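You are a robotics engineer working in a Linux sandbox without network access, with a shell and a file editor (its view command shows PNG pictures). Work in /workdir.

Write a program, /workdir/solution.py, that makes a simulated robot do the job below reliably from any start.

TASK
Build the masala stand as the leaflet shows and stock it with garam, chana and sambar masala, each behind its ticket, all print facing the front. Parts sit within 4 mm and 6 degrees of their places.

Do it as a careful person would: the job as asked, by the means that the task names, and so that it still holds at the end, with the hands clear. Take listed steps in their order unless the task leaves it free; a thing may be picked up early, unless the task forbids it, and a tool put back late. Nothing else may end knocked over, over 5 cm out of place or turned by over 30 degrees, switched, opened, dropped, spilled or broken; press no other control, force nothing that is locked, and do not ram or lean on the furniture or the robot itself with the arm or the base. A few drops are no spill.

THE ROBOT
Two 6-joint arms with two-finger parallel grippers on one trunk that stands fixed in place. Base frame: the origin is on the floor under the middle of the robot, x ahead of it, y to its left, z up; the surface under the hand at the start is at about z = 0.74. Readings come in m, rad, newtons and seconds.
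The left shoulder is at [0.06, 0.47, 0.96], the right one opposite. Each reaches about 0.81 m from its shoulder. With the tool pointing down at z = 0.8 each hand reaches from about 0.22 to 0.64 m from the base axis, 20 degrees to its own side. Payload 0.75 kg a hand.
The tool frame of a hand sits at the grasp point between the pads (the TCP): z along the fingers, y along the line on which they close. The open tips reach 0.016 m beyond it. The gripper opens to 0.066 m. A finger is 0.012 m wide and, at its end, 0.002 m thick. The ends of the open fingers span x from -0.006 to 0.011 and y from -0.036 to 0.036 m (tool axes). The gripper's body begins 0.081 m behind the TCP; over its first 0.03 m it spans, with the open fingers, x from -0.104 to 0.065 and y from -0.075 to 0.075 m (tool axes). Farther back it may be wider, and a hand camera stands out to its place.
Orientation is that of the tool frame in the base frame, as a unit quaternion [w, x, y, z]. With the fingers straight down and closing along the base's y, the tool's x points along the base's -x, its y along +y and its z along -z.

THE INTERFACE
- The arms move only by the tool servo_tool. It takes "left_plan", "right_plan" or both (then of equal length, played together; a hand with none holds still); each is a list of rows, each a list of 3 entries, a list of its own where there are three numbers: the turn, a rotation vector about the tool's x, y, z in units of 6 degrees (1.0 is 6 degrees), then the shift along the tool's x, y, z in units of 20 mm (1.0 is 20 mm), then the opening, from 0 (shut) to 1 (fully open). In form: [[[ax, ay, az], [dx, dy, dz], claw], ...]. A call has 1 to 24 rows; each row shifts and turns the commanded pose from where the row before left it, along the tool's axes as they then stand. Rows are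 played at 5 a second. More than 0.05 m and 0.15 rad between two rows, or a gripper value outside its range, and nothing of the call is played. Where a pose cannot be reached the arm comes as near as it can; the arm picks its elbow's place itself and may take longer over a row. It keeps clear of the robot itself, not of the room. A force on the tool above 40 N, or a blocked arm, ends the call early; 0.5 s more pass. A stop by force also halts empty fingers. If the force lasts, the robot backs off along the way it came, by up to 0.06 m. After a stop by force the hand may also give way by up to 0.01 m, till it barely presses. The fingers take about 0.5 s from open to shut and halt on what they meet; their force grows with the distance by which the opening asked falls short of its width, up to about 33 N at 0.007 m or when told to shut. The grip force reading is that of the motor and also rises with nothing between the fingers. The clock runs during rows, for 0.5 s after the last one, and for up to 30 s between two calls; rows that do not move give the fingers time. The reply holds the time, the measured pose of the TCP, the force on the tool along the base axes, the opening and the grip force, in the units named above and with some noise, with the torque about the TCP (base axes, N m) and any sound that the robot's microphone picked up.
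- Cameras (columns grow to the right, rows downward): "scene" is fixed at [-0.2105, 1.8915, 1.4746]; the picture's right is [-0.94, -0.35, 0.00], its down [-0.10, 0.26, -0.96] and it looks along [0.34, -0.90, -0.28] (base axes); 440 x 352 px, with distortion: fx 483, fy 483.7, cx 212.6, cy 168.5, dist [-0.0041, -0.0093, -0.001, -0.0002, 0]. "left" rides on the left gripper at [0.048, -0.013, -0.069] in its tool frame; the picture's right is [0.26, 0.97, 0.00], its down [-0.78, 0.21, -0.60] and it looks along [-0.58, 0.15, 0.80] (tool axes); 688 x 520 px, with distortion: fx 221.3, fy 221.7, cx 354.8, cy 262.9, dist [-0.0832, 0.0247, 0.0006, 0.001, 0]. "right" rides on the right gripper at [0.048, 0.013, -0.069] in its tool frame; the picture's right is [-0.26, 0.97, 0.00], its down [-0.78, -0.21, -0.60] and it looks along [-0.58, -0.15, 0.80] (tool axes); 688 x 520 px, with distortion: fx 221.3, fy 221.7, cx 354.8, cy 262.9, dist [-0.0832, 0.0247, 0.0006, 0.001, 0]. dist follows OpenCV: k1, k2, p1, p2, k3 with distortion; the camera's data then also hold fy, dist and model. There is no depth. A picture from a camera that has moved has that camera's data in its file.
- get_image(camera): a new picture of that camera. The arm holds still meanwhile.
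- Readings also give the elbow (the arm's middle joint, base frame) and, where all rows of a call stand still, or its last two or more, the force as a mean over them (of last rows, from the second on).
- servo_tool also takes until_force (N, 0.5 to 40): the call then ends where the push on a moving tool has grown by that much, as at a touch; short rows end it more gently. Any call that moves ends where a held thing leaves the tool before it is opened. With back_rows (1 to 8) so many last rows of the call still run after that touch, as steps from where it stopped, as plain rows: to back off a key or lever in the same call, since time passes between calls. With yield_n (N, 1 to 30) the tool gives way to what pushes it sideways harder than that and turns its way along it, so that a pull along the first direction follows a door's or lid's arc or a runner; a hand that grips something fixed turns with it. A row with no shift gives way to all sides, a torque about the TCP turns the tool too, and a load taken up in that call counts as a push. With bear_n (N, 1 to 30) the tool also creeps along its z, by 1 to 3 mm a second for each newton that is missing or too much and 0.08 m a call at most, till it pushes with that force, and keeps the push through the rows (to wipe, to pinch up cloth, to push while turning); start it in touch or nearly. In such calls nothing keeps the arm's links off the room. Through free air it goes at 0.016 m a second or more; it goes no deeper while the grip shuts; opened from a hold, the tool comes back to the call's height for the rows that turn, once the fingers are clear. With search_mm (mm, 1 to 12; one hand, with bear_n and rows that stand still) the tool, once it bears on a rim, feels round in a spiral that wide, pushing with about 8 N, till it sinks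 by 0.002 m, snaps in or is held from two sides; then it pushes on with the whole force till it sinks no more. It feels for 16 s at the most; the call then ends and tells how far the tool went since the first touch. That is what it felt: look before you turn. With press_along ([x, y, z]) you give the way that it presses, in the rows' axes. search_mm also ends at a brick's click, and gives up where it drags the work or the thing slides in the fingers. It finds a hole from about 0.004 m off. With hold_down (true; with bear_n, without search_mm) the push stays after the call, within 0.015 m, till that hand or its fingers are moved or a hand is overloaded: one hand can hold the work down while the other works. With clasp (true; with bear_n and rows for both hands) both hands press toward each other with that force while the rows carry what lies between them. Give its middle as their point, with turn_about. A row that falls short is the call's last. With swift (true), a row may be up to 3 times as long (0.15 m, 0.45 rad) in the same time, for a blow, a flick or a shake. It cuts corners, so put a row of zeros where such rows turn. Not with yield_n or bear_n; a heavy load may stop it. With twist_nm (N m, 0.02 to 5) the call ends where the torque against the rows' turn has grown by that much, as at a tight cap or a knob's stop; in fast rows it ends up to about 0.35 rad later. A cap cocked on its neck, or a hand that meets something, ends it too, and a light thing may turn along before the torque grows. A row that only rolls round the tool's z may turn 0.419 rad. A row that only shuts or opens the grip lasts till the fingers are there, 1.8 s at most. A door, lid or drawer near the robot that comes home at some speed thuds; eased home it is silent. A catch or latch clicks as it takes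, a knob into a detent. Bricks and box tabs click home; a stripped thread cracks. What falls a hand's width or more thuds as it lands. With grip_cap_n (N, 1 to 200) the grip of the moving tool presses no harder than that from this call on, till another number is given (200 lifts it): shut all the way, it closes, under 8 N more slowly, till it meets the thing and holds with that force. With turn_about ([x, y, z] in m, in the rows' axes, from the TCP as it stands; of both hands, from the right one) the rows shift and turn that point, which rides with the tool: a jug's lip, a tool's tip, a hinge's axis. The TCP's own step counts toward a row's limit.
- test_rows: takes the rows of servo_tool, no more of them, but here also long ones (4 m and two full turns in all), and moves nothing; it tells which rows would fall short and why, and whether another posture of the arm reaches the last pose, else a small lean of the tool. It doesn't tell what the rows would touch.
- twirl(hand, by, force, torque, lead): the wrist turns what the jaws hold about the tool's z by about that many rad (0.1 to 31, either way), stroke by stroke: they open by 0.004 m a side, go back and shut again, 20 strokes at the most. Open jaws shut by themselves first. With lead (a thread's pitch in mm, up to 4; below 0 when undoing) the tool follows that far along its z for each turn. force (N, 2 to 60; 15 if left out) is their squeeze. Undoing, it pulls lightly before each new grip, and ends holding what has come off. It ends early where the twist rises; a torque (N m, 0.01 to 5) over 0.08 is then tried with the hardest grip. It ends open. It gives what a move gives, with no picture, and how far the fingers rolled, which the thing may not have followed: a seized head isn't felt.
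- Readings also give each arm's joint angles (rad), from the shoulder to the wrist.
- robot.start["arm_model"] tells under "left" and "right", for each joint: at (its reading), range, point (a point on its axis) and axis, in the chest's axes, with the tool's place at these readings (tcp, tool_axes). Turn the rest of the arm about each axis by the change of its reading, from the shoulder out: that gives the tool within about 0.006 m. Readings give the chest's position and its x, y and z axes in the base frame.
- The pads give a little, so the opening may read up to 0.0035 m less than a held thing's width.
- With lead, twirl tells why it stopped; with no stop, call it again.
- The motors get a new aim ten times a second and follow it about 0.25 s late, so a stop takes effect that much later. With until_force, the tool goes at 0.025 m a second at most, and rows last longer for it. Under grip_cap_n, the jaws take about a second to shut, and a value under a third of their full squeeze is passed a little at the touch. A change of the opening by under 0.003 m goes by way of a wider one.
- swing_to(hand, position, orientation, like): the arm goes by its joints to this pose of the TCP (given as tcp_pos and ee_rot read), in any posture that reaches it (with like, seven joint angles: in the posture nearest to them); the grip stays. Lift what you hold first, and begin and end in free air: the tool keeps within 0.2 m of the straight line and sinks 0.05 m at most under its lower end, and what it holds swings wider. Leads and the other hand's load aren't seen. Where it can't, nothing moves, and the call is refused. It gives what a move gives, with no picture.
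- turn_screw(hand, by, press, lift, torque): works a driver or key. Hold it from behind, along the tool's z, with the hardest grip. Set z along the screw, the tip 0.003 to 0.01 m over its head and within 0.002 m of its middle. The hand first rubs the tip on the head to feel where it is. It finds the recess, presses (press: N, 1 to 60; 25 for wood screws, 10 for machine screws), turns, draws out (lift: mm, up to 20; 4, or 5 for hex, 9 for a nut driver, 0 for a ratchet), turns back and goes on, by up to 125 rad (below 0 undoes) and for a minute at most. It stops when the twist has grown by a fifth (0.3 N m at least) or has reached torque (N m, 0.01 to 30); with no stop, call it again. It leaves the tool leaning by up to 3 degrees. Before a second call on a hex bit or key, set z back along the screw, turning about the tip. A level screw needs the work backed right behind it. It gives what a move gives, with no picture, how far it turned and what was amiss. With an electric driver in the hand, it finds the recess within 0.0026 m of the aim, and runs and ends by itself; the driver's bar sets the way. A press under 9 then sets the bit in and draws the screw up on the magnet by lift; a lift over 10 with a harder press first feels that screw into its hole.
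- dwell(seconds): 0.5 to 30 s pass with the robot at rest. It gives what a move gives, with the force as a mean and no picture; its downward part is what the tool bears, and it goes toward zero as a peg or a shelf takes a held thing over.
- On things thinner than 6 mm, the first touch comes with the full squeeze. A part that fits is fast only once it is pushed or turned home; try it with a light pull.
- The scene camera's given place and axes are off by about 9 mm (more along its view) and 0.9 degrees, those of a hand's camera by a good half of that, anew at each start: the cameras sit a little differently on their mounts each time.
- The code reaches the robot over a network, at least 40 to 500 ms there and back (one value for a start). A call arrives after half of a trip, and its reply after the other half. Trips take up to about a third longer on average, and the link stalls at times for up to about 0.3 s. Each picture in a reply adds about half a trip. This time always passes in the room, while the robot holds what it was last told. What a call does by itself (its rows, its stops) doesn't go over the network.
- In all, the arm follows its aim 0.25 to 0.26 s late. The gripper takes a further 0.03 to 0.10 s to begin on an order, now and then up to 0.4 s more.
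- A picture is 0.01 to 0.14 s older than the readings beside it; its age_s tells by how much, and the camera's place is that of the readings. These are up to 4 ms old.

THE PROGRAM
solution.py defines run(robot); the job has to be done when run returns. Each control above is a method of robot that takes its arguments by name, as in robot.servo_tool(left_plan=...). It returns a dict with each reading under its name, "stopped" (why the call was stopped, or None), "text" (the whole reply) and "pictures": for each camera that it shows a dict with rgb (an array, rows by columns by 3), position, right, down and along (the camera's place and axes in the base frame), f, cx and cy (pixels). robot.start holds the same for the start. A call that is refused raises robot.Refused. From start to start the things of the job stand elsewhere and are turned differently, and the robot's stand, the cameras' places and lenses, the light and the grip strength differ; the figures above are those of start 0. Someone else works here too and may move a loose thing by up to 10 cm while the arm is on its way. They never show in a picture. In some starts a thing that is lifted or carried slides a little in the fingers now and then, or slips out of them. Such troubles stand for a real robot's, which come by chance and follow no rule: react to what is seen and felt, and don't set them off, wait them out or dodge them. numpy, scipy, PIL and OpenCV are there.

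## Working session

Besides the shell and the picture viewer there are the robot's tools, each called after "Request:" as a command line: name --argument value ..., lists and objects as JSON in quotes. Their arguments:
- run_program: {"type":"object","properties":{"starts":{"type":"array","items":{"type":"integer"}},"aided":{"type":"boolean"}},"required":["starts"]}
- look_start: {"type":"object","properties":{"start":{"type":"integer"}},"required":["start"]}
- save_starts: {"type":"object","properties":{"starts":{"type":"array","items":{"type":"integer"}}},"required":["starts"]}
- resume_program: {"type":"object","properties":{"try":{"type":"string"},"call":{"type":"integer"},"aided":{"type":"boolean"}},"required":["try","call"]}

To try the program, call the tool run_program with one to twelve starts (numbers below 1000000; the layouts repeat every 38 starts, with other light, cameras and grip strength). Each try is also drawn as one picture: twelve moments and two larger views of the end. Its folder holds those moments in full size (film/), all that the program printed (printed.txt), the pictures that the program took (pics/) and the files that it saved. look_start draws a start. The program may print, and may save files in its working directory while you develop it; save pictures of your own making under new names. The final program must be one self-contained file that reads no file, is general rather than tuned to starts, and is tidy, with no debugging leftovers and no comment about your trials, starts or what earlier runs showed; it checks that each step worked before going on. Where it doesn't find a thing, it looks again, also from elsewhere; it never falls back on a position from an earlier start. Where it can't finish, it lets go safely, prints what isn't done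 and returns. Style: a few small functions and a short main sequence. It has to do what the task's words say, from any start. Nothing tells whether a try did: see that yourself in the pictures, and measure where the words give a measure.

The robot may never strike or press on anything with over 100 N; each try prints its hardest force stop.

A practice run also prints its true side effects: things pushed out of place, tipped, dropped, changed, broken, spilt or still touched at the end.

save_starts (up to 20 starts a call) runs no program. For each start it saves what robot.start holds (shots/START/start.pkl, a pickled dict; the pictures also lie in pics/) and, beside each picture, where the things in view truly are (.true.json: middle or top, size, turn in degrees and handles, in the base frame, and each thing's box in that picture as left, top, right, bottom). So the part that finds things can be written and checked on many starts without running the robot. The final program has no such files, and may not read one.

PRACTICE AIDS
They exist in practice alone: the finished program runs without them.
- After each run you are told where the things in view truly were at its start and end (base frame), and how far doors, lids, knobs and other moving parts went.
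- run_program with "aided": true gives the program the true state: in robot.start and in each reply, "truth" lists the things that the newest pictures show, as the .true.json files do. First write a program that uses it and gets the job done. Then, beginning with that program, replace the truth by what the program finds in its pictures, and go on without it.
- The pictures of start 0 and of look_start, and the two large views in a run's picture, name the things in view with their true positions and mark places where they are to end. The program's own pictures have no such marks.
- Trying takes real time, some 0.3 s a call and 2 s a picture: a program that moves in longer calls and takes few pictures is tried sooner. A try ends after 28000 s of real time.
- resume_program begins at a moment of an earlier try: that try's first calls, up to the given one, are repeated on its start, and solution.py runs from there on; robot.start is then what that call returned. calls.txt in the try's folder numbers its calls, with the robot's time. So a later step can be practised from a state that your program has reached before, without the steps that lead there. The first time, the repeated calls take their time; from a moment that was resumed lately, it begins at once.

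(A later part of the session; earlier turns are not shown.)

```bash
cd /workdir; ls; wc -l src/*.py; cat solution.py
```

```text
M0.pkl
__pycache__
an6.py
an9.py
ba0.py
base5.pkl
base5b.pkl
base5c.pkl
build.sh
c5.npy
cal.py
cal15r.pkl
core.py
dev.py
devrun.py
dv.py
fake.py
fing.pkl
fing0.py
fing1.py
fitbase.py
kin.py
lay.py
mont.py
mounts.pkl
pics
redo.py
replay.py
rooms
runs
shots
shp.py
solution.py
src
start0
t1.py
t10.py
t11.py
t12.py
t13.py
t14.py
t15.py
t16.py
t17.py
t18.py
t19.py
t2.py
t20.py
t21.py
t22.py
t23.py
t24.py
t3.py
t4.py
t5.py
t6.py
t7.py
t8.py
t9.py
tab.py
v
vis.py
   81 src/a_geometry.py
  114 src/b_shapes.py
   77 src/c_arm.py
  160 src/d_view.py
  105 src/e_fit.py
  105 src/f_find.py
  163 src/g_hand.py
  143 src/h_room.py
  135 src/i_plan.py
  159 src/j_stand.py
  174 src/k_act.py
    6 src/y_dev.py
 1422 total
import sys,time; sys.path.insert(0,'/workdir')
from core import *
from devrun import *
def run(robot):
    robot=Rec(robot);room=resume_survey(6,robot);watch(room)
    try:
        steps=leaflet_steps();seats=sum(steps,[])
        hand,wall,grasp,way,loose=choose_pull(room,seats)
        for t in loose:
            spots=parking(room,t,way,foresee(room,steps,t,way[-1]))
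            set_down(room,*bring(room,[t],lambda t:[Station(room,t,p) for p in spots[:20]]))
        keep(room,'parked')
        pull(room,hand,wall,grasp,way);keep(room,'pulled')
    except Exception: traceback.print_exc()
```

```bash
cd /workdir; cat src/a_geometry.py src/b_shapes.py src/c_arm.py
```

```text
import collections
import copy
import functools
import itertools

import cv2
import numpy as np
from scipy import ndimage
from scipy.spatial import ConvexHull
from scipy.spatial.transform import Rotation

MM = 0.001
DEG = np.pi / 180
TABLE = 0.74


class Trouble(Exception):
    """A step could not be done."""


# ---------------------------------------------------------------- poses

def shift(x=0.0, y=0.0, z=0.0):
    pose = np.eye(4)
    pose[:3, 3] = x, y, z
    return pose


def turn(axis, angle):
    pose = np.eye(4)
    i, j = (axis + 1) % 3, (axis + 2) % 3
    pose[i, i] = pose[j, j] = np.cos(angle)
    pose[j, i] = np.sin(angle)
    pose[i, j] = -pose[j, i]
    return pose


def planar(x, y, yaw, z=TABLE):
    return shift(x, y, z) @ turn(2, yaw)


def yaw_of(pose):
    return np.arctan2(pose[1, 0], pose[0, 0])


def from_vector(v):
    """The pose given by a shift and a rotation vector."""
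    pose = shift(*v[:3])
    pose[:3, :3] = cv2.Rodrigues(np.array(v[3:], float))[0]
    return pose


def to_vector(pose):
    return np.r_[pose[:3, 3], Rotation.from_matrix(pose[:3, :3]).as_rotvec()]


inv = np.linalg.inv


def apply(pose, points):
    return np.asarray(points) @ pose[:3, :3].T + pose[:3, 3]


def twist_map(pose):
    """Turns a small motion in the axes of a pose into one in the room's axes."""
    rot = pose[:3, :3]
    return np.block([[rot, np.cross(pose[:3, 3], rot, axis=0)], [np.zeros((3, 3)), rot]])


def between(start, end, step=0.02, angle=0.1):
    """Poses along the straight way from start to end, without the start."""
    move = to_vector(inv(start) @ end)
    count = int(max(np.linalg.norm(move[:3]) / step, np.linalg.norm(move[3:]) / angle)) + 1
    return [start @ from_vector(move * (i + 1) / count) for i in range(count)]


def aim(x, y, z, heading=0, tilt=0, spin=0):
    """A tool pose: fingers down, then tilted toward the heading (degrees)."""
    return planar(x, y, heading * DEG, z) @ turn(1, (180 - tilt) * DEG) @ turn(2, spin * DEG)


# ---------------------------------------------------------------- shapes

class Shape:
    """A solid made of convex pieces."""

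    def __init__(self, *pieces):
        self.pieces = pieces
        self.corners = np.concatenate(pieces)
        self.low, self.high = self.corners.min(0), self.corners.max(0)
        self.planes = [np.unique(ConvexHull(piece).equations.round(6) + 0.0, axis=0) for piece in pieces]
        most = max(map(len, self.planes))
        self.faces = np.array([np.resize(planes, (most, 4)) for planes in self.planes], np.float32)

    def edges(self):
        """Points along the outer edges, and the way that the edge runs at each."""
        points, ways = [], []
        for k, (piece, planes) in enumerate(zip(self.pieces, self.planes)):
            on = np.abs(piece @ planes[:, :3].T + planes[:, 3]) < 0.01 * MM
            for i, j in zip(*np.nonzero(np.triu(on.astype(int) @ on.T >= 2, 1))):
                way = piece[j] - piece[i]
                count = int(np.linalg.norm(way) / EDGE_STEP) + 1
                along = piece[i] + np.outer((np.arange(count) + 0.5) / count, way)
                along = along[(np.delete(self.gaps(along), k, axis=1) > 0.1 * MM).all(1)]
                points += list(along)
                ways += [way / np.linalg.norm(way)] * len(along)
        return np.array(points), np.array(ways)

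    def gaps(self, points):
        """How far each point lies outside each piece."""
        return (self.faces[..., :3] @ points.T + self.faces[..., 3:]).max(1).T

    def hides(self, eye, points):
        """Which of the points the solid hides from the eye."""
        if not len(points) or (np.maximum(eye, points.max(0)) < self.low).any() or (np.minimum(eye, points.min(0)) > self.high).any():
            return np.zeros(len(points), bool)
        rays = (points - eye).astype(np.float32)
        outside = (self.faces @ np.append(eye, 1).astype(np.float32))[..., None] + 1e-5
        rate = self.faces[..., :3] @ rays.T + 1e-12
        meet = -outside / rate
        enter = np.where(rate < 0, meet, 0).max(1).clip(0)
        leave = np.where(rate > 0, meet, 1).min(1)
        return (enter < np.minimum(leave, 1 - 0.4 * MM / np.linalg.norm(rays, axis=1))).any(0)


def block(xs, ys, zs):
    """The corners of a block, from its extents in mm."""
    return np.array(list(itertools.product(xs, ys, zs)), float) * MM


def brick(width, depth, height, x=0, y=0, z=0):
    return block((x - width / 2, x + width / 2), (y - depth / 2, y + depth / 2), (z, z + height))


def prism(ys, *outline):
    """The corners of a plate, from its outline in x and z, in mm."""
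    return np.array([(x, y, z) for x, z in outline for y in ys]) * MM


def base_pieces():
    """The stepped base: x to the right as seen from its front, y to its back."""
    rims = [(-90, -31, 30), (-31, 27, 55), (27, 97.6, 80)]
    trays = [(-90, -76, 30), (-76, -31, 22), (-31, -18, 55), (-18, 27, 47), (27, 40, 80), (40, 84, 72), (84, 97.6, 80)]
    slots = [(-90, -85, 30), (-85, 87, 10), (87, 97.6, 80)]
    cuts = [-160] + [x + side for x in SLOTS for side in (-3.4, 3.4)] + [160]
    profiles = [rims] + [slots, trays] * 3 + [slots, rims]
    pieces = [block(xs, (y0, y1), (0, top)) for xs, steps in zip(zip(cuts, cuts[1:]), profiles) for y0, y1, top in steps]
    pieces += [block(xs, (97.6, 112.4), (0, 80)) for xs in ((-160, -122.4), (-107.6, 107.6), (122.4, 160))]
    return pieces + [block((-160, 160), (112.4, 122), (0, 80)), block((-160, 160), (-122, -90), (0, 16))]


def rail_pieces():
    cuts = [-156] + [x + side for x in LANES.values() for side in (-30.8, 30.8)] + [156]
    bars = [block((-156, 156), ys, (0, 20)) for ys in ((-12, -2.5), (2.5, 12))]
    return bars + [block(xs, (-2.5, 2.5), (0, top)) for xs, top in zip(zip(cuts, cuts[1:]), itertools.cycle((20, 6)))]


EDGE_STEP = 2.5 * MM
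SLOTS = (-138, -46, 46, 138)
LANES = {"garam": -92, "chana": 0, "sambar": 92}
BASE = Shape(*base_pieces())
DIVIDER = Shape(prism((-3, 3), (-85, 0), (85, 0), (85, 112), (59, 112), (-75, 60), (-85, 50)))
RAIL = Shape(*rail_pieces())
TICKET = Shape(brick(60, 4, 42))
BOX = Shape(brick(80, 38, 110))
POST = Shape(np.r_[brick(14, 14, 180, z=2.5), brick(9, 9, 185)])
SIGN = Shape(brick(306, 24, 70))
DIVIDER_RACK, TICKET_RACK, POST_RACK = Shape(brick(140, 190, 22)), Shape(brick(85, 110, 20)), Shape(brick(55, 100, 40))
TABLE_TOP = Shape(brick(680, 1250, 1, z=-1))
LEAFLET = Shape(prism((-210, 210), (0, 0), (111, 275), (150, 0)))


class Thing:
    """Something in the room, perhaps riding on a carrier. Its origin is the middle of its underside."""

    def __init__(self, name, shape, pose, carrier=None):
        self.name, self.shape, self.carrier, self.local = name, shape, carrier, pose

    @property
    def pose(self):
        return self.carrier.pose @ self.local if self.carrier else self.local

    @property
    def pivot(self):
        """The point about which it would turn: between the pads if a hand holds it."""
        return shift(*(inv(self.local) @ PAD)[:3, 3]) if isinstance(self.carrier, Arm) else np.eye(4)

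    def put(self, pose, carrier):
        self.carrier, self.local = carrier, inv(carrier.pose) @ pose if carrier else pose

    def rides(self, other):
        return self is other or isinstance(self.carrier, Thing) and self.carrier.rides(other)


# ---------------------------------------------------------------- arms

JOINT_LOW = np.array([-3.0, -1.75, 0.38, -3.0, 0.12, -3.0])
JOINT_HIGH = np.array([3.0, 1.2, 3.0, 3.0, 2.13, 3.0])
JOINT_SPARE = np.array([0.1, 0.08, 0.2, 0.12, 0.1, 0.12])
UPPER_ARM, ELBOW_BEND = np.hypot(0.06, 0.3), np.arctan2(0.06, 0.3)
FOREARM, HAND = 0.3, 0.2
# What the readings miss: joint zeros, shoulder place, flex of shoulder, elbow and wrist, camera mount.
ERROR_SPREAD = np.r_[[0.05] * 6, 0.004, 0.004, 0.002, 0.0005, 0.001, 0.003, [0.001] * 3, [0.002] * 3]


def weight_torques(q):
    """Roughly what the arm's own weight puts on each joint."""
    q = q.T
    rise = q[1] + q[2]
    wrist = 0.7 * (np.cos(rise) * np.cos(q[3]) * np.sin(q[4]) + np.sin(rise) * np.cos(q[4]))
    elbow = 3.7 * np.sin(rise) + wrist
    pitch = 0.7 * (np.cos(rise) * np.sin(q[4]) + np.sin(rise) * np.cos(q[3]) * np.cos(q[4]))
    return np.array([0 * rise, elbow + 6.2 * np.sin(q[1] + ELBOW_BEND), elbow, 0 * rise, pitch, 0 * rise]).T


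class Arm:
    """The geometry of one arm, as its motors read it and as it truly is."""

    def __init__(self, name, side):
        self.name, self.side = name, side
        self.shoulder = np.array([0.06, 0.47 * side, 0.96])
        self.given_mount = turn(2, -15 * side * DEG) @ shift(0.0493, 0, -0.0693) @ turn(1, -36.6 * DEG) @ turn(2, 90 * DEG)
        self.mount = self.given_mount
        self.errors = np.zeros(len(ERROR_SPREAD))
        self.white = np.ones(3, np.float32)

    def links(self, q):
        """Poses of the elbow, the wrist and the tool."""
        elbow = shift(*self.shoulder) @ turn(2, q[0]) @ turn(1, q[1]) @ shift(0.06, 0, 0.3)
        wrist = elbow @ turn(1, q[2]) @ shift(z=FOREARM)
        return elbow, wrist, wrist @ turn(2, q[3]) @ turn(1, q[4]) @ turn(2, q[5]) @ shift(z=HAND)

    def forward(self, q):
        return self.links(q)[2]

    def backward(self, pose):
        """The joint angles for one or many tool poses; out of reach, those of the stretched arm."""
        x, y, z = (pose[..., :3, 3] - HAND * pose[..., :3, 2] - self.shoulder).T
        cosine = (x * x + y * y + z * z - UPPER_ARM ** 2 - FOREARM ** 2) / (2 * UPPER_ARM * FOREARM)
        bend = np.arccos(np.clip(cosine, -1, 1))
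        lift = np.arctan2(np.hypot(x, y), z) - np.arctan2(FOREARM * np.sin(bend), UPPER_ARM + FOREARM * np.cos(bend))
        waist = np.arctan2(y, x)
        cw, sw, cf, sf = np.cos(waist), np.sin(waist), np.cos(lift + bend), np.sin(lift + bend)
        forearm = np.array([[cw * cf, sw * cf, -sf], [-sw, cw, 0 * sw], [cw * sf, sw * sf, cf]])
        m = np.einsum("ik...,jk...->ij...", forearm, pose[..., :3, :3].T)
        return np.array([waist, lift - ELBOW_BEND, bend + ELBOW_BEND, np.arctan2(m[1, 2], m[0, 2]),
                         np.arccos(np.clip(m[2, 2], -1, 1)), np.arctan2(m[2, 1], -m[2, 0])]).T

    def joint_errors(self, q, errors):
        return errors[:6] + np.array([0, errors[9], errors[10], 0, errors[11], 0]) * weight_torques(q)

    def true_pose(self, q, errors=None):
        errors = self.errors if errors is None else errors
        return shift(*errors[6:9]) @ self.forward(q + self.joint_errors(q, errors))

    def camera_pose(self, q, errors=None):
        errors = self.errors if errors is None else errors
        return self.true_pose(q, errors) @ self.mount @ from_vector(errors[12:])

    def solve(self, pose):
        """The joint readings at which the tool truly has this pose."""
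        q = self.backward(shift(*-self.errors[6:9]) @ pose)
        return q - self.joint_errors(q - self.joint_errors(q, self.errors), self.errors)

    def strain(self, poses, spare=1.0):
        """How awkward each tool pose is for the arm; endless where the joints would have too little to spare."""
        q = self.solve(poses)
        room = np.minimum(q - JOINT_LOW, JOINT_HIGH - q) - spare * JOINT_SPARE
        return np.where(room > 0, np.exp(-np.abs(room) / 0.2), np.inf).sum(-1)
```

```bash
cd /workdir; cat src/d_view.py src/e_fit.py
```

```text
# ---------------------------------------------------------------- pictures

# One finger, in mm from the middle of its pad: straight edges of its outline, and points around it.
FINGER_EDGES = np.array([[(-4.2, 0.8, 9.2), (-24.9, 6.5, -49.0)], [(8.8, 4.0, 10.5), (18.0, 24.3, -35.8)],
                         [(0.4, 0.1, 14.9), (5.6, 0.2, 15.2)], [(-19.2, 7.9, -66.7), (-19.2, 7.9, -76.9)]]) * MM
FINGER_PARTS = np.array([
    [(-2, -1, 17), (7, -1, 17), (10, 5, 12), (-26, 5, -49), (-21, 7, -79), (20, 26, -34), (31, 6, -52), (18, 7, -79)],
    [(31, 6, -52), (31, 21, -51), (25, 32, -44), (17, 33, -34), (21, 6, -29), (18, 31, -79), (18, 7, -79), (-21, 7, -79)]]) * MM


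# Ranges of hue, saturation and brightness.
COLOURS = {"maroon": [(-15, 12), (0.2, 0.57), (0.2, 0.9)], "wood": [(22, 39), (0.25, 0.72), (0.2, 1.1)],
           "cream": [(45, 230), (0.02, 0.3), (0.9, 2)], "garam": [(-10, 15), (0.55, 1), (0.3, 2)],
           "chana": [(35, 60), (0.5, 1), (0.4, 2)], "sambar": [(105, 155), (0.3, 1), (0.15, 2)],
           "other": [(170, 300), (0.35, 1), (0.3, 2)], "table": [(-60, 300), (0, 0.22), (0.12, 0.68)],
           "paper": [(-60, 300), (0, 0.2), (0.8, 2)]}


def both_fingers(points, width):
    points = points + (0, width / 2, 0)
    return np.stack([points, points * (1, -1, 1)])


class View:
    """A picture from a hand's camera, and where it was taken."""

    def __init__(self, arm, picture, width):
        self.arm, self.rgb, self.width = arm, picture["rgb"], width
        self.lens = [picture[key] for key in ("f", "fy", "cx", "cy", "dist")]
        given = shift(*picture["position"])
        given[:3, :3] = np.c_[picture["right"], picture["down"], picture["along"]]
        self.q = arm.backward(from_vector(to_vector(given)) @ inv(arm.given_mount))
        self.drift, self.slack = np.eye(4), np.zeros(6)
        self.free = np.zeros(self.rgb.shape[:2], np.uint8)
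        self.free[4:-80, 4:-4] = 1
        for finger in apply(inv(arm.mount), both_fingers(FINGER_PARTS, width)).reshape(4, -1, 3):
            outline = cv2.convexHull(self.pixels(finger).clip(-4000, 4000).astype(np.int32))
            cv2.fillConvexPoly(self.free, outline, 0)
        self.place()

    def place(self):
        self.camera = self.drift @ self.arm.camera_pose(self.q) @ from_vector(self.slack)

    def pixels(self, points):
        """Where points, given in the camera's axes, show in the picture."""
        fx, fy, cx, cy, (k1, k2, p1, p2, k3) = self.lens
        depth = np.maximum(points[..., 2], 0.002)
        x, y = points[..., 0] / depth, points[..., 1] / depth
        r = np.minimum(x * x + y * y, 6)
        bulge = 1 + r * (k1 + r * (k2 + r * k3))
        return np.stack([fx * (x * bulge + 2 * p1 * x * y + p2 * (r + 2 * x * x)) + cx,
                         fy * (y * bulge + 2 * p2 * x * y + p1 * (r + 2 * y * y)) + cy], -1)

    def project(self, points):
        return self.pixels(apply(inv(self.camera), points))

    def shows(self, pixels):
        return sample(self.free, pixels, cv2.INTER_NEAREST) > 0

    def visible(self, points, things):
        """Which of the points are neither behind a finger nor behind one of the things."""
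        seen = self.shows(self.project(points))
        eye = self.camera[:3, 3]
        for thing in things:
            back = inv(thing.pose)
            seen[seen] = ~thing.shape.hides(apply(back, eye), apply(back, points[seen]))
        return seen

    def find_edges(self, pixels, normals, radius):
        """How far along each normal the likeliest edge lies, and whether there is one."""
        steps = np.arange(-radius - 1, radius + 1.1, 0.5)
        line = pixels[:, None] + steps[:, None] * normals[:, None]
        aside = (normals[:, ::-1] * (1, -1))[:, None]
        profile = (sample(self.smooth, line + aside) + sample(self.smooth, line - aside)) / 2
        slope = np.linalg.norm(profile[:, 2:] - profile[:, :-2], axis=2)
        before, here, after = slope[:, :-2], slope[:, 1:-1], slope[:, 2:]
        peaks = (here >= before) & (here > after) & (here > 3)
        merit = peaks * np.sqrt(np.minimum(here, 25)) * np.exp(-(steps[2:-2] / radius) ** 2)
        best = np.arange(len(merit)), merit.argmax(1)
        fine = 0.25 * (before - after)[best] / np.minimum((before - 2 * here + after)[best], -1e-6)
        return steps[2:-2][best[1]] + fine.clip(-0.25, 0.25), peaks.any(1)

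    def match(self, points, ways, radius):
        """For edge points: how a small motion moves each across its edge, how far it should, and if it was found."""
        pixels = self.project(points)
        rates = np.stack([self.project(points + 1e-5 * e) - pixels for e in np.eye(3)], -1) / 1e-5
        along = (rates @ ways[..., None])[..., 0]
        normals = along[:, ::-1] * (-1, 1) / (np.linalg.norm(along, axis=1, keepdims=True) + 1e-9)
        pull = (normals[:, None] @ rates)[:, 0]
        return (np.c_[pull, np.cross(points, pull)], *self.find_edges(pixels, normals, radius))

    def smooth(self):
        return cv2.GaussianBlur(16 * np.sqrt(self.rgb + np.float32(8)), (0, 0), 0.6)

    def hsv(self):
        """Hue from -60 to 300, saturation and brightness, all against the colour of the wall."""
        hsv = cv2.cvtColor(cv2.GaussianBlur(self.rgb, (0, 0), 0.7) / self.arm.white, cv2.COLOR_RGB2HSV)
        hsv[..., 0] = (hsv[..., 0] + 60) % 360 - 60
        return hsv

    def coloured(self, colour):
        return cv2.inRange(self.hsv, *np.float32(COLOURS[colour]).T) > 0

    def edge_distance(self):
        """For each of eight directions, how far each pixel is from an edge that runs that way, in quarter pixels."""
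        dx, dy = (cv2.Sobel(self.smooth, cv2.CV_32F, *order) for order in ((1, 0), (0, 1)))
        edges = cv2.Canny(dx.astype(np.int16), dy.astype(np.int16), 14, 28, L2gradient=True) > 0
        way = np.arctan2(-2 * (dx * dy).sum(2), (dy * dy - dx * dx).sum(2)) / (2 * np.pi) * 8
        maps = [cv2.distanceTransform(np.uint8(~edges | (np.abs((way - k + 4) % 8 - 4) > 0.9)), cv2.DIST_L2, 3) for k in range(8)]
        return np.uint8(np.minimum(maps, 15) * 4 + 0.5)

    def edge_points(self, thing, scene, spacing=5):
        """The visible edge points of a thing, thinned out to about this spacing in pixels."""
        points, ways = apply(thing.pose, thing.shape.edges[0]), thing.shape.edges[1] @ thing.pose[:3, :3].T
        rays = points - self.camera[:3, 3]
        seen_length = np.linalg.norm(np.cross(rays, ways), axis=1) / (rays ** 2).sum(1) * EDGE_STEP * self.lens[0]
        keep = np.flatnonzero(np.diff(np.cumsum(seen_length) // spacing, prepend=-1))
        keep = keep[self.visible(points[keep], {thing, *scene})]
        return points[keep], ways[keep]


def sample(image, pixels, how=cv2.INTER_LINEAR):
    grid = pixels.astype(np.float32).reshape(-1, pixels.shape[-2], 2)
    if pixels.ndim == 2 and len(pixels) > 30000:
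        return np.concatenate([sample(image, part, how) for part in np.array_split(pixels, 2)])
    return cv2.remap(image, grid, None, how).reshape(pixels.shape[:-1] + image.shape[2:])


def fit_mount(arm, views):
    """Finds where the camera truly sits on the hand, from the fingers' outline against the wall."""
    parts = [np.linspace(0, 1, n)[:, None] for n in (30, 30, 4, 8)]
    line = np.concatenate([a + s * (b - a) for (a, b), s in zip(FINGER_EDGES, parts)])
    ways = both_fingers(np.concatenate([(b - a) + 0 * s for (a, b), s in zip(FINGER_EDGES, parts)]), 0).reshape(-1, 3)
    outlines = [both_fingers(line, view.width).reshape(-1, 3) for view in views]
    grid = np.array(list(itertools.product(np.arange(-21, 22, 1.5) * MM, repeat=3)))
    cost = 0
    for view, outline in zip(views, outlines):
        grey = cv2.GaussianBlur(view.rgb.max(2), (0, 0), 1)
        dark = grey < 0.45 * np.percentile(grey, 85)
        distance = np.maximum(ndimage.distance_transform_edt(dark), ndimage.distance_transform_edt(~dark))
        pixels = view.pixels(apply(inv(arm.given_mount), outline[::3] - grid[:, None]))
        cost += sample(np.float32(12 - distance.clip(0, 12)), pixels).mean(1)
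    mount = shift(*grid[cost.argmax()]) @ arm.given_mount
    prior = np.diag(np.r_[[0.01] * 3, [0.006] * 3] ** -2)
    for radius in (8, 6, 4, 3, 2, 2, 2):
        matrix, target = prior.copy(), prior @ to_vector(inv(mount) @ arm.given_mount)
        for view, outline in zip(views, outlines):
            view.camera = mount
            rows, offsets, found = view.match(outline, ways, radius)
            rows = -rows @ twist_map(mount)
            weights = found / (1 + (3 * offsets / radius) ** 2)
            matrix += rows.T * weights @ rows
            target += rows.T * weights @ offsets
        mount = mount @ from_vector(np.linalg.solve(matrix, target))
    return mount, np.mean(found & (np.abs(offsets) < 1))


# ---------------------------------------------------------------- fitting shapes to pictures

def spread(along, height, tip, yaw):
    """How far something may be off, in mm and degrees, along and about its own axes."""
    return np.array([along * MM, along * MM, height * MM, tip * DEG, tip * DEG, yaw * DEG]) + 1e-7


FIXED, STEADY, ON_TABLE = spread(0, 0, 0, 0), spread(0.4, 0.4, 0.07, 0.07), spread(10, 0, 0, 10)


def camera_rates(view):
    """How the view's camera moves with each of its arm's errors."""
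    arm = view.arm
    back = inv(arm.camera_pose(view.q))
    steps = np.eye(len(arm.errors)) * 1e-6
    return np.array([to_vector(arm.camera_pose(view.q, arm.errors + step) @ back) for step in steps]).T / 1e-6


def adjust(views, spreads, scene=(), radii=(4, 3, 2, 1.5), slack=STEADY, arms=()):
    """Moves things, cameras and the errors of the named arms until the edges agree with the pictures.

    spreads names the things to fit. Returns for each, at each of its visible edge points, whether an edge is there."""
    things, scene = list(spreads), {*spreads, *scene}
    widths = [*spreads.values()] + [slack] * len(views) + [ERROR_SPREAD] * len(arms)
    scale = np.concatenate(widths)
    column = dict(zip([*things, *views, *arms], np.split(np.arange(len(scale)), np.cumsum([len(w) for w in widths]))))
    state = np.concatenate([np.zeros(6 * len(things))] + [view.slack for view in views] + [arm.errors for arm in arms])

    def motion(item):
        """How a thing or a view's camera moves with the unknowns."""
        rates = np.zeros((6, len(scale)))
        if item in column:
            rates[:, column[item]] = twist_map(item.camera if item in views else item.pose @ item.pivot)
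        if item in views and item.arm in arms:
            rates[:, column[item.arm]] = camera_rates(item)
        return rates + motion(item.carrier) if isinstance(item, Thing) else rates

    for radius in radii:
        terms, hits = [], {thing: [] for thing in things}
        for view in views:
            own = motion(view)
            for thing in things:
                points, ways = view.edge_points(thing, scene)
                if len(points):
                    rows, offsets, found = view.match(points, ways, radius)
                    hits[thing] += list(found & (np.abs(offsets) < 0.8))
                    terms.append((motion(thing) - own, rows[found], offsets[found]))
        step = np.zeros(len(scale))
        for softness in (radius, radius / 2, radius / 4):
            matrix, target = np.diag(scale ** -2), -state * scale ** -2
            for rates, rows, offsets in terms:
                weighted = rows.T / (1 + ((offsets - rows @ (rates @ step)) / softness) ** 2)
                matrix += rates.T @ (weighted @ rows) @ rates
                target += rates.T @ (weighted @ offsets)
            step = scale * np.linalg.solve(matrix * np.outer(scale, scale), scale * target)
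        state = state + step
        for thing in things:
            thing.local = thing.local @ thing.pivot @ from_vector(step[column[thing]]) @ inv(thing.pivot)
        for arm in arms:
            arm.errors = state[column[arm]]
        for view in views:
            view.slack = state[column[view]]
            view.place()
    return hits


def share(hits):
    return sum(hits) / (len(hits) + 5)


def scan(thing, views, scene, span, step, turns, tolerance):
    """Slides and turns a thing, with what rides on it, over the table; returns its best pose at each turn, best first."""
    line = np.arange(-span, span + step / 2, step)
    moves = np.array([(x, y, 0) for x in line for y in line])
    group = {thing} | {other for other in scene if other.rides(thing)}
    start, results = thing.pose, []
    for angle in turns:
        thing.put(start @ turn(2, angle), thing.carrier)
        total, count = np.zeros(len(moves)), 10
        for view, member in itertools.product(views, group):
            points, ways = view.edge_points(member, {*scene, *group}, spacing=10)
            if len(points):
                along = view.project(points + 1e-4 * ways) - view.project(points)
                way = np.round(np.arctan2(along[:, 1], along[:, 0]) / np.pi * 8).astype(int) % 8
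                u, v = np.moveaxis(view.project(points + moves[:, None]).round().astype(int), -1, 0)
                u, v = u.clip(0, view.free.shape[1] - 1), v.clip(0, view.free.shape[0] - 1)
                near = 1 - np.minimum(view.edge_distance[way, v, u] / np.float32(4 * tolerance), 1)
                total += np.where(view.free[v, u], near, 0.25).sum(1)
                count += len(points)
        results.append((total.max() / count, shift(*moves[total.argmax()]) @ thing.pose))
    thing.put(start, thing.carrier)
    return [pose for _, pose in sorted(results, key=lambda result: -result[0])]


def lock_on(base, view, turns):
    """Finds the base near its pose in a view whose camera may be far off; returns how well, and where it shows."""
    best = 0, base.pose
    for pose in scan(base, [view], [], 0.048, 0.004, turns, 7)[:6]:
        trial = Thing(base.name, base.shape, pose)
        hits = adjust([view], {trial: spread(20, 15, 3, 6)}, [], (8, 7, 6, 5, 4, 3, 2, 2), FIXED)[trial]
        if share(hits) > best[0] and len(hits) > 150:
            best = share(hits), trial.pose
    return best
```

```bash
cd /workdir; cat src/f_find.py src/g_hand.py
```

```text
# ---------------------------------------------------------------- finding things

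CELL = 0.003
GRID_X, GRID_Y = np.arange(0.12, 1.0, CELL), np.arange(-0.95, 0.95, CELL)
# For each kind: its shape, its colour, and the height at which a cut through it shows that colour from all sides.
KINDS = {"sign": (SIGN, "maroon", 0.07), "rail": (RAIL, "cream", 0.02),
         "divider rack": (DIVIDER_RACK, "wood", 0.022), "ticket rack": (TICKET_RACK, "wood", 0.02),
         "post rack": (POST_RACK, "wood", 0.04), **{colour: (BOX, colour, 0.11) for colour in (*LANES, "other")}}
RACKED = {"divider rack": ("divider", DIVIDER, [planar(x * MM, 0, 90 * DEG, 0.006) for x in (-54, -18, 18, 54)]),
          "ticket rack": ("ticket", TICKET, [shift(0, y * MM, 0.006) for y in (-40, 0, 40)]),
          "post rack": ("post", POST, [shift(0, y * MM, 0.006) for y in (-25, 25)])}
# Points that are printed on a thing's front, plain points to compare them with, and the change of colour that tells print.
PRINTS = {BOX: (block(range(-30, 31, 6), [-19], (100, 103, 106)), block((-36, -32, 32, 36), [-19], (76, 82, 88)), (4, 0, 6)),
          TICKET: (block(range(-12, 13, 3), [-2], (20, 24, 28)), block((-26, -23, 23, 26), [-2], (20, 25, 30)), (0, 0, 12)),
          SIGN: (block(range(-120, 121, 20), [-12], (15, 55)), block(range(-120, 121, 20), [0], [70]), (0, 4, -4))}


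def votes(views, colour, height, scene=()):
    """A map of the level at this height: the share of the views in which each cell has the colour."""
    cells = np.stack(np.meshgrid(GRID_X, GRID_Y, [TABLE + height], indexing="ij"), -1)[:, :, 0]
    yes, seen = np.zeros((2, *cells.shape[:2]), np.float32)
    for view in views:
        rays = cells - view.camera[:3, 3]
        steep = (-rays[..., 2] / np.linalg.norm(rays, axis=2) - 0.35).clip(0)
        pixels = view.project(cells)
        weight = steep * view.shows(pixels)
        yes += weight * sample(np.float32(view.coloured(colour)), pixels)
        seen += weight
    for thing in scene:
        if thing.pose[2, 3] + thing.shape.high[2] > TABLE + height - 0.03:
            outline = (apply(thing.pose, thing.shape.corners)[:, 1::-1] - (GRID_Y[0], GRID_X[0])) / CELL
            cv2.fillConvexPoly(yes, cv2.convexHull(outline.round().astype(np.int32)), 0)
    return yes / (seen + 0.03)


def candidates(views, kind, scene, count):
    """Poses at which a patch of the kind's colour and size lies, likeliest first."""
    shape, colour, height = KINDS[kind]
    chart = cv2.morphologyEx(votes(views, colour, height, scene), cv2.MORPH_CLOSE, np.ones((7, 7) if kind in RACKED else (5, 5)))
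    half = shape.high[:2]
    line = np.arange(-(size := int((np.hypot(*half) + 0.012) / CELL)), size + 1) * CELL
    angles, scores = np.arange(0, 180, 3 if half[0] > 0.1 else 6) * DEG, []
    for angle in angles:
        local = np.stack(np.meshgrid(line, line, indexing="ij"), -1) @ turn(2, angle)[:2, :2]
        outside = (np.abs(local) - half).max(2)
        inner, ring = outside < 0, (outside > 0.003) & (outside < 0.012)
        scores.append(cv2.filter2D(chart, -1, np.float32(inner / inner.sum() - 0.6 * ring / ring.sum())))
    score, way = np.max(scores, 0), np.argmax(scores, 0)
    for _ in range(count):
        i, j = np.unravel_index(score.argmax(), score.shape)
        if score[i, j] < 0.2:
            return
        yield planar(GRID_X[i], GRID_Y[j], angles[way[i, j]])
        score[np.hypot(GRID_X[:, None] - GRID_X[i], GRID_Y - GRID_Y[j]) < 0.035] = 0


def pin_down(thing, views, scene, span, turns):
    """Settles a thing, with what rides on it, from a rough pose; returns how well it fits the pictures."""
    group = {thing} | {other for other in scene if other.rides(thing)}
    views = sorted(views, key=lambda view: -len(view.edge_points(thing, [])[0]))[:5]
    thing.put(scan(thing, views, scene, span, 0.0015, np.array(turns) * DEG, 4)[0], thing.carrier)
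    hits = adjust(views, {member: FIXED for member in group} | {thing: ON_TABLE}, scene, (3, 2, 2, 1.5))
    return np.mean([share(hit) for hit in hits.values()])


def tint(thing, views, scene, colour):
    """How much of the rim of a thing's top shows this colour."""
    points = apply(thing.pose, block((-0.8, -0.4, 0, 0.4, 0.8), (-0.7, 0.7), (1,)) / MM * thing.shape.high)
    hits = [sample(np.float32(view.coloured(colour)), view.project(points))[view.visible(points, scene)] for view in views]
    return np.concatenate(hits + [[0]]).mean()


def discover(views, kind, scene, wanted, wide):
    """Adds to the scene up to so many things of a kind that the views show."""
    span, sweep = (0.033, 33) if wide else (0.012, 6)
    turns = [a + b for a in ((0, 180) if kind == "divider rack" else (0,)) for b in range(-sweep, sweep + 1, 3)]
    for pose in candidates(views, kind, scene, wanted + 2):
        group = [Thing(kind, KINDS[kind][0], pose)]
        if kind in RACKED:
            name, shape, seats = RACKED[kind]
            group += [Thing(name, shape, seat, group[0]) for seat in seats]
        if pin_down(group[0], views, scene + group, span, turns) > 0.6 and tint(group[0], views, scene + group, KINDS[kind][1]) > 0.15 \
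                and Obstacles(scene).gap([(group[0].shape, group[0].pose)]) > -0.002:
            scene += group
            wanted -= 1
            if not wanted:
                return


def facing(thing, views, scene):
    """Above zero as far as the views show print on the thing's front, below as far as on its back."""
    marked, plain, change = PRINTS[thing.shape]
    total = 0
    for view, side in itertools.product(views, (1, -1)):
        pose = thing.pose @ turn(2, (1 - side) * np.pi / 2)
        ray = view.camera[:3, 3] - apply(pose, marked.mean(0))
        detail = -ray @ pose[:3, 1] / (ray @ ray)
        groups = [points[view.visible(points, scene)] for points in (apply(pose, marked), apply(pose, plain))]
        if detail > 0.5 and min(map(len, groups)) > 3:
            colours = [sample(view.rgb, view.project(points)).mean(0) / view.arm.white for points in groups]
            contrast = (colours[0] / colours[0].max() - colours[1] / colours[1].max()) @ change
            total += side * detail * np.clip(contrast - 1, -1, 1)
    return total


# ---------------------------------------------------------------- moving a hand

FULL_WIDTH = 0.066
FRICTION = np.array([1.5, 8.5, 6, 1.5, 2, 2.5]) * 0.001
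SAG = np.array([0, 1.15, 0.6, 0, 3, 0]) * 0.001
LOAD_FRICTION = np.array([0, 1.15, 0, 0, 0, 0]) * 0.001
FOREARM_SHAPE = Shape(brick(80, 80, 330, z=-300))
FINGER = np.array([(-2, 0, 16), (8, 0, 16), (-2, 2.5, 16), (8, 2.5, 16), (-27, 6, -50), (29, 6, -50), (-27, 22, -50), (29, 22, -50),
                   (-20, 32, -42), (23, 32, -42), (-20, 7, -81), (20, 7, -81), (-20, 32, -81), (20, 32, -81)]) * MM


@functools.cache
def hand_shape(width_mm):
    body = [block((-30, 27), (-75, 75), (-115, -81)), block((-35, 35), (-38, 38), (-200, -115)),
            prism((-24, 24), (-27, -115), (-27, -150), (-105, -150), (-105, -97)),
            prism((-26, 26), (27, -81), (27, -105), (66, -105), (68, -78), (56, -62), (40, -72))]
    return Shape(*both_fingers(FINGER, width_mm * MM), *body)


def bounds(shape, pose):
    middle, half = apply(pose, (shape.high + shape.low) / 2), np.abs(pose[:3, :3]) @ (shape.high - shape.low) / 2
    return middle - half, middle + half


def gap_from(points, shape, reach):
    points = points[((points > shape.low - reach) & (points < shape.high + reach)).all(1)]
    return shape.gaps(points).min(initial=reach)


class Obstacles:
    """Things as they stand now, ready for distance checks."""

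    def __init__(self, things):
        self.solids = [(thing.shape, inv(thing.pose)) for thing in things]
        self.low, self.high = np.swapaxes([bounds(thing.shape, thing.pose) for thing in things], 0, 1)

    def gap(self, solids, reach=0.03):
        """The least distance to the given shapes at their poses, up to reach; below zero where they overlap."""
        least = reach
        for shape, pose in solids:
            low, high = bounds(shape, pose)
            for k in np.flatnonzero(((low - least < self.high) & (high + least > self.low)).all(1)):
                other, back = self.solids[k]
                least = min(least, gap_from(apply(back @ pose, shape.edges[0][::2]), other, least),
                            gap_from(apply(inv(back @ pose), other.edges[0][::2]), shape, least))
                if least < 0:
                    return least
        return least


class Hand(Arm):
    """An arm that can be moved, with what it holds."""

    def __init__(self, robot, name, side):
        super().__init__(name, side)
        self.robot, self.opening, self.held = robot, FULL_WIDTH, None
        self.way, self.drift = np.zeros(6), np.eye(4)
        self.read(robot.start)
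        self.order = self.forward(self.q)

    @property
    def pose(self):
        return self.drift @ self.true_pose(self.q)

    def read(self, reply):
        pose = shift(*reply[self.name + "_tcp_pos"])
        pose[:3, :3] = Rotation.from_quat(np.roll(reply[self.name + "_ee_rot"], -1)).as_matrix()
        self.q, self.width = self.backward(pose), reply[self.name + "_grip_width"]
        self.force, self.reply = np.array(reply[self.name + "_wrist_force"]), reply

    def look(self):
        view = View(self, self.robot.get_image(camera=self.name)["pictures"][self.name], self.width)
        self.q, view.drift = view.q, self.drift
        view.place()
        return view

    def learn(self, view):
        """Takes over what a fit found out about where this hand's camera is."""
        self.drift = view.drift = view.camera @ inv(self.camera_pose(view.q))
        view.slack = np.zeros(6)

    def within_limits(self, q):
        return (q > JOINT_LOW).all() and (q < JOINT_HIGH).all()

    def solids(self, q, width, load=None):
        """The shapes of the hand, its forearm and its load, with their poses at these joint readings."""
        _, wrist, tool = self.drift @ shift(*self.errors[6:9]) @ self.links(q + self.joint_errors(q, self.errors))
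        return [(hand_shape(2 * round(width / MM / 2)), tool), (FOREARM_SHAPE, wrist)] + ([(load[0], tool @ load[1])] if load else [])

    def body(self):
        return [Thing("hand", shape, pose) for shape, pose in self.solids(self.q, self.width)]

    def send(self, orders, **options):
        """Plays joint orders as rows; returns why it stopped early, or None."""
        poses = [self.order]
        for q in orders:
            poses += between(poses[-1], self.forward(q), 0.045, 0.14)
        steps = [to_vector(inv(a) @ b) for a, b in zip(poses, poses[1:])]
        rows = [[(s[3:] / (6 * DEG)).tolist(), (s[:3] / 0.02).tolist(), self.opening / FULL_WIDTH] for s in steps]
        for first in range(0, len(rows), 24):
            reply = self.robot.servo_tool(**{self.name + "_plan": rows[first:first + 24]}, **options)
            self.read(reply)
            if reply["stopped"]:
                self.order = self.forward(self.q)
                return reply["stopped"]
        self.order = poses[-1]

    def order_for(self, q):
        """The order that brings each joint to q against its weight and, the way it now moves, its friction."""
        return q + self.way * FRICTION + (self.way * LOAD_FRICTION - SAG) * weight_torques(q)

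    def follow(self, path, free=True, **options):
        """Moves through joint readings. In free air, where it ends up tells where its order really stands."""
        orders, last = [], self.q
        for q in path:
            self.way = np.where(np.abs(q - last) > np.minimum(FRICTION / 2, 0.0025), np.sign(q - last), self.way)
            orders.append(self.order_for(q))
            last = q
        stopped = self.send(orders + [orders[-1]] * (1 + (len(path) > 2)), **options)
        if free and not stopped:
            self.order = self.order @ from_vector(0.65 * to_vector(inv(self.order) @ self.forward(self.order_for(self.q))))
        return stopped

    def glide(self, goal, step=0.015, **options):
        """Moves the tool along a straight line."""
        return self.follow(self.solve(inv(self.drift) @ np.array(between(self.pose, goal, step))), **options)

    def grip(self, opening, **options):
        self.opening = opening
        return self.send([self.backward(self.order)] * 3, **options)

    def steps_to(self, start, end, length):
        """Joint readings on the even way from start to end, about so far apart at the tool."""
        count = int(np.abs(end - start) @ (0.6, 0.6, 0.45, 0.25, 0.3, 0.25) / length / 1.5) + 1
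        return list(start + np.outer(np.arange(1, count + 1) / count, end - start))

    def route(self, goal, obstacles):
        """A way through the joints from here to the goal that keeps clear of the obstacles."""
        load = self.held and (self.held.shape, self.held.local)
        gap = lambda q: obstacles.gap(self.solids(q, self.width, load))
        room = gap(self.q), gap(goal)

        def clear(path):
            for k in np.random.permutation(len(path)):
                least = min(0.025, room[0] - 0.002 + 0.002 * k, room[1] - 0.002 + 0.002 * (len(path) - 1 - k))
                if gap(path[k]) < least:
                    return False
            return True

        def raised(q, size):
            pose = self.true_pose(q)
            inward = (self.shoulder - pose[:3, 3]) * (1, 1, 0)
            return self.solve(shift(*size * (np.random.rand() * 1.5 * inward + np.random.randn(3) * 0.3 + (0, 0, 1))) @ pose)

        for attempt in range(300):
            size = min(0.02 * attempt, 0.3) * np.random.rand(3)
            stops = [self.q, raised(self.q, size[0]), raised((self.q + goal) / 2, size.mean() + size[2] / 2), raised(goal, size[1]), goal]
            stops = stops if attempt else [self.q, goal]
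            if all(map(self.within_limits, stops[1:-1])) and clear([q for a, b in zip(stops, stops[1:]) for q in self.steps_to(a, b, 0.015)]):
                return [q for a, b in zip(stops, stops[1:]) for q in self.steps_to(a, b, 0.04)]
        raise Trouble(f"the {self.name} hand finds no clear way")
```

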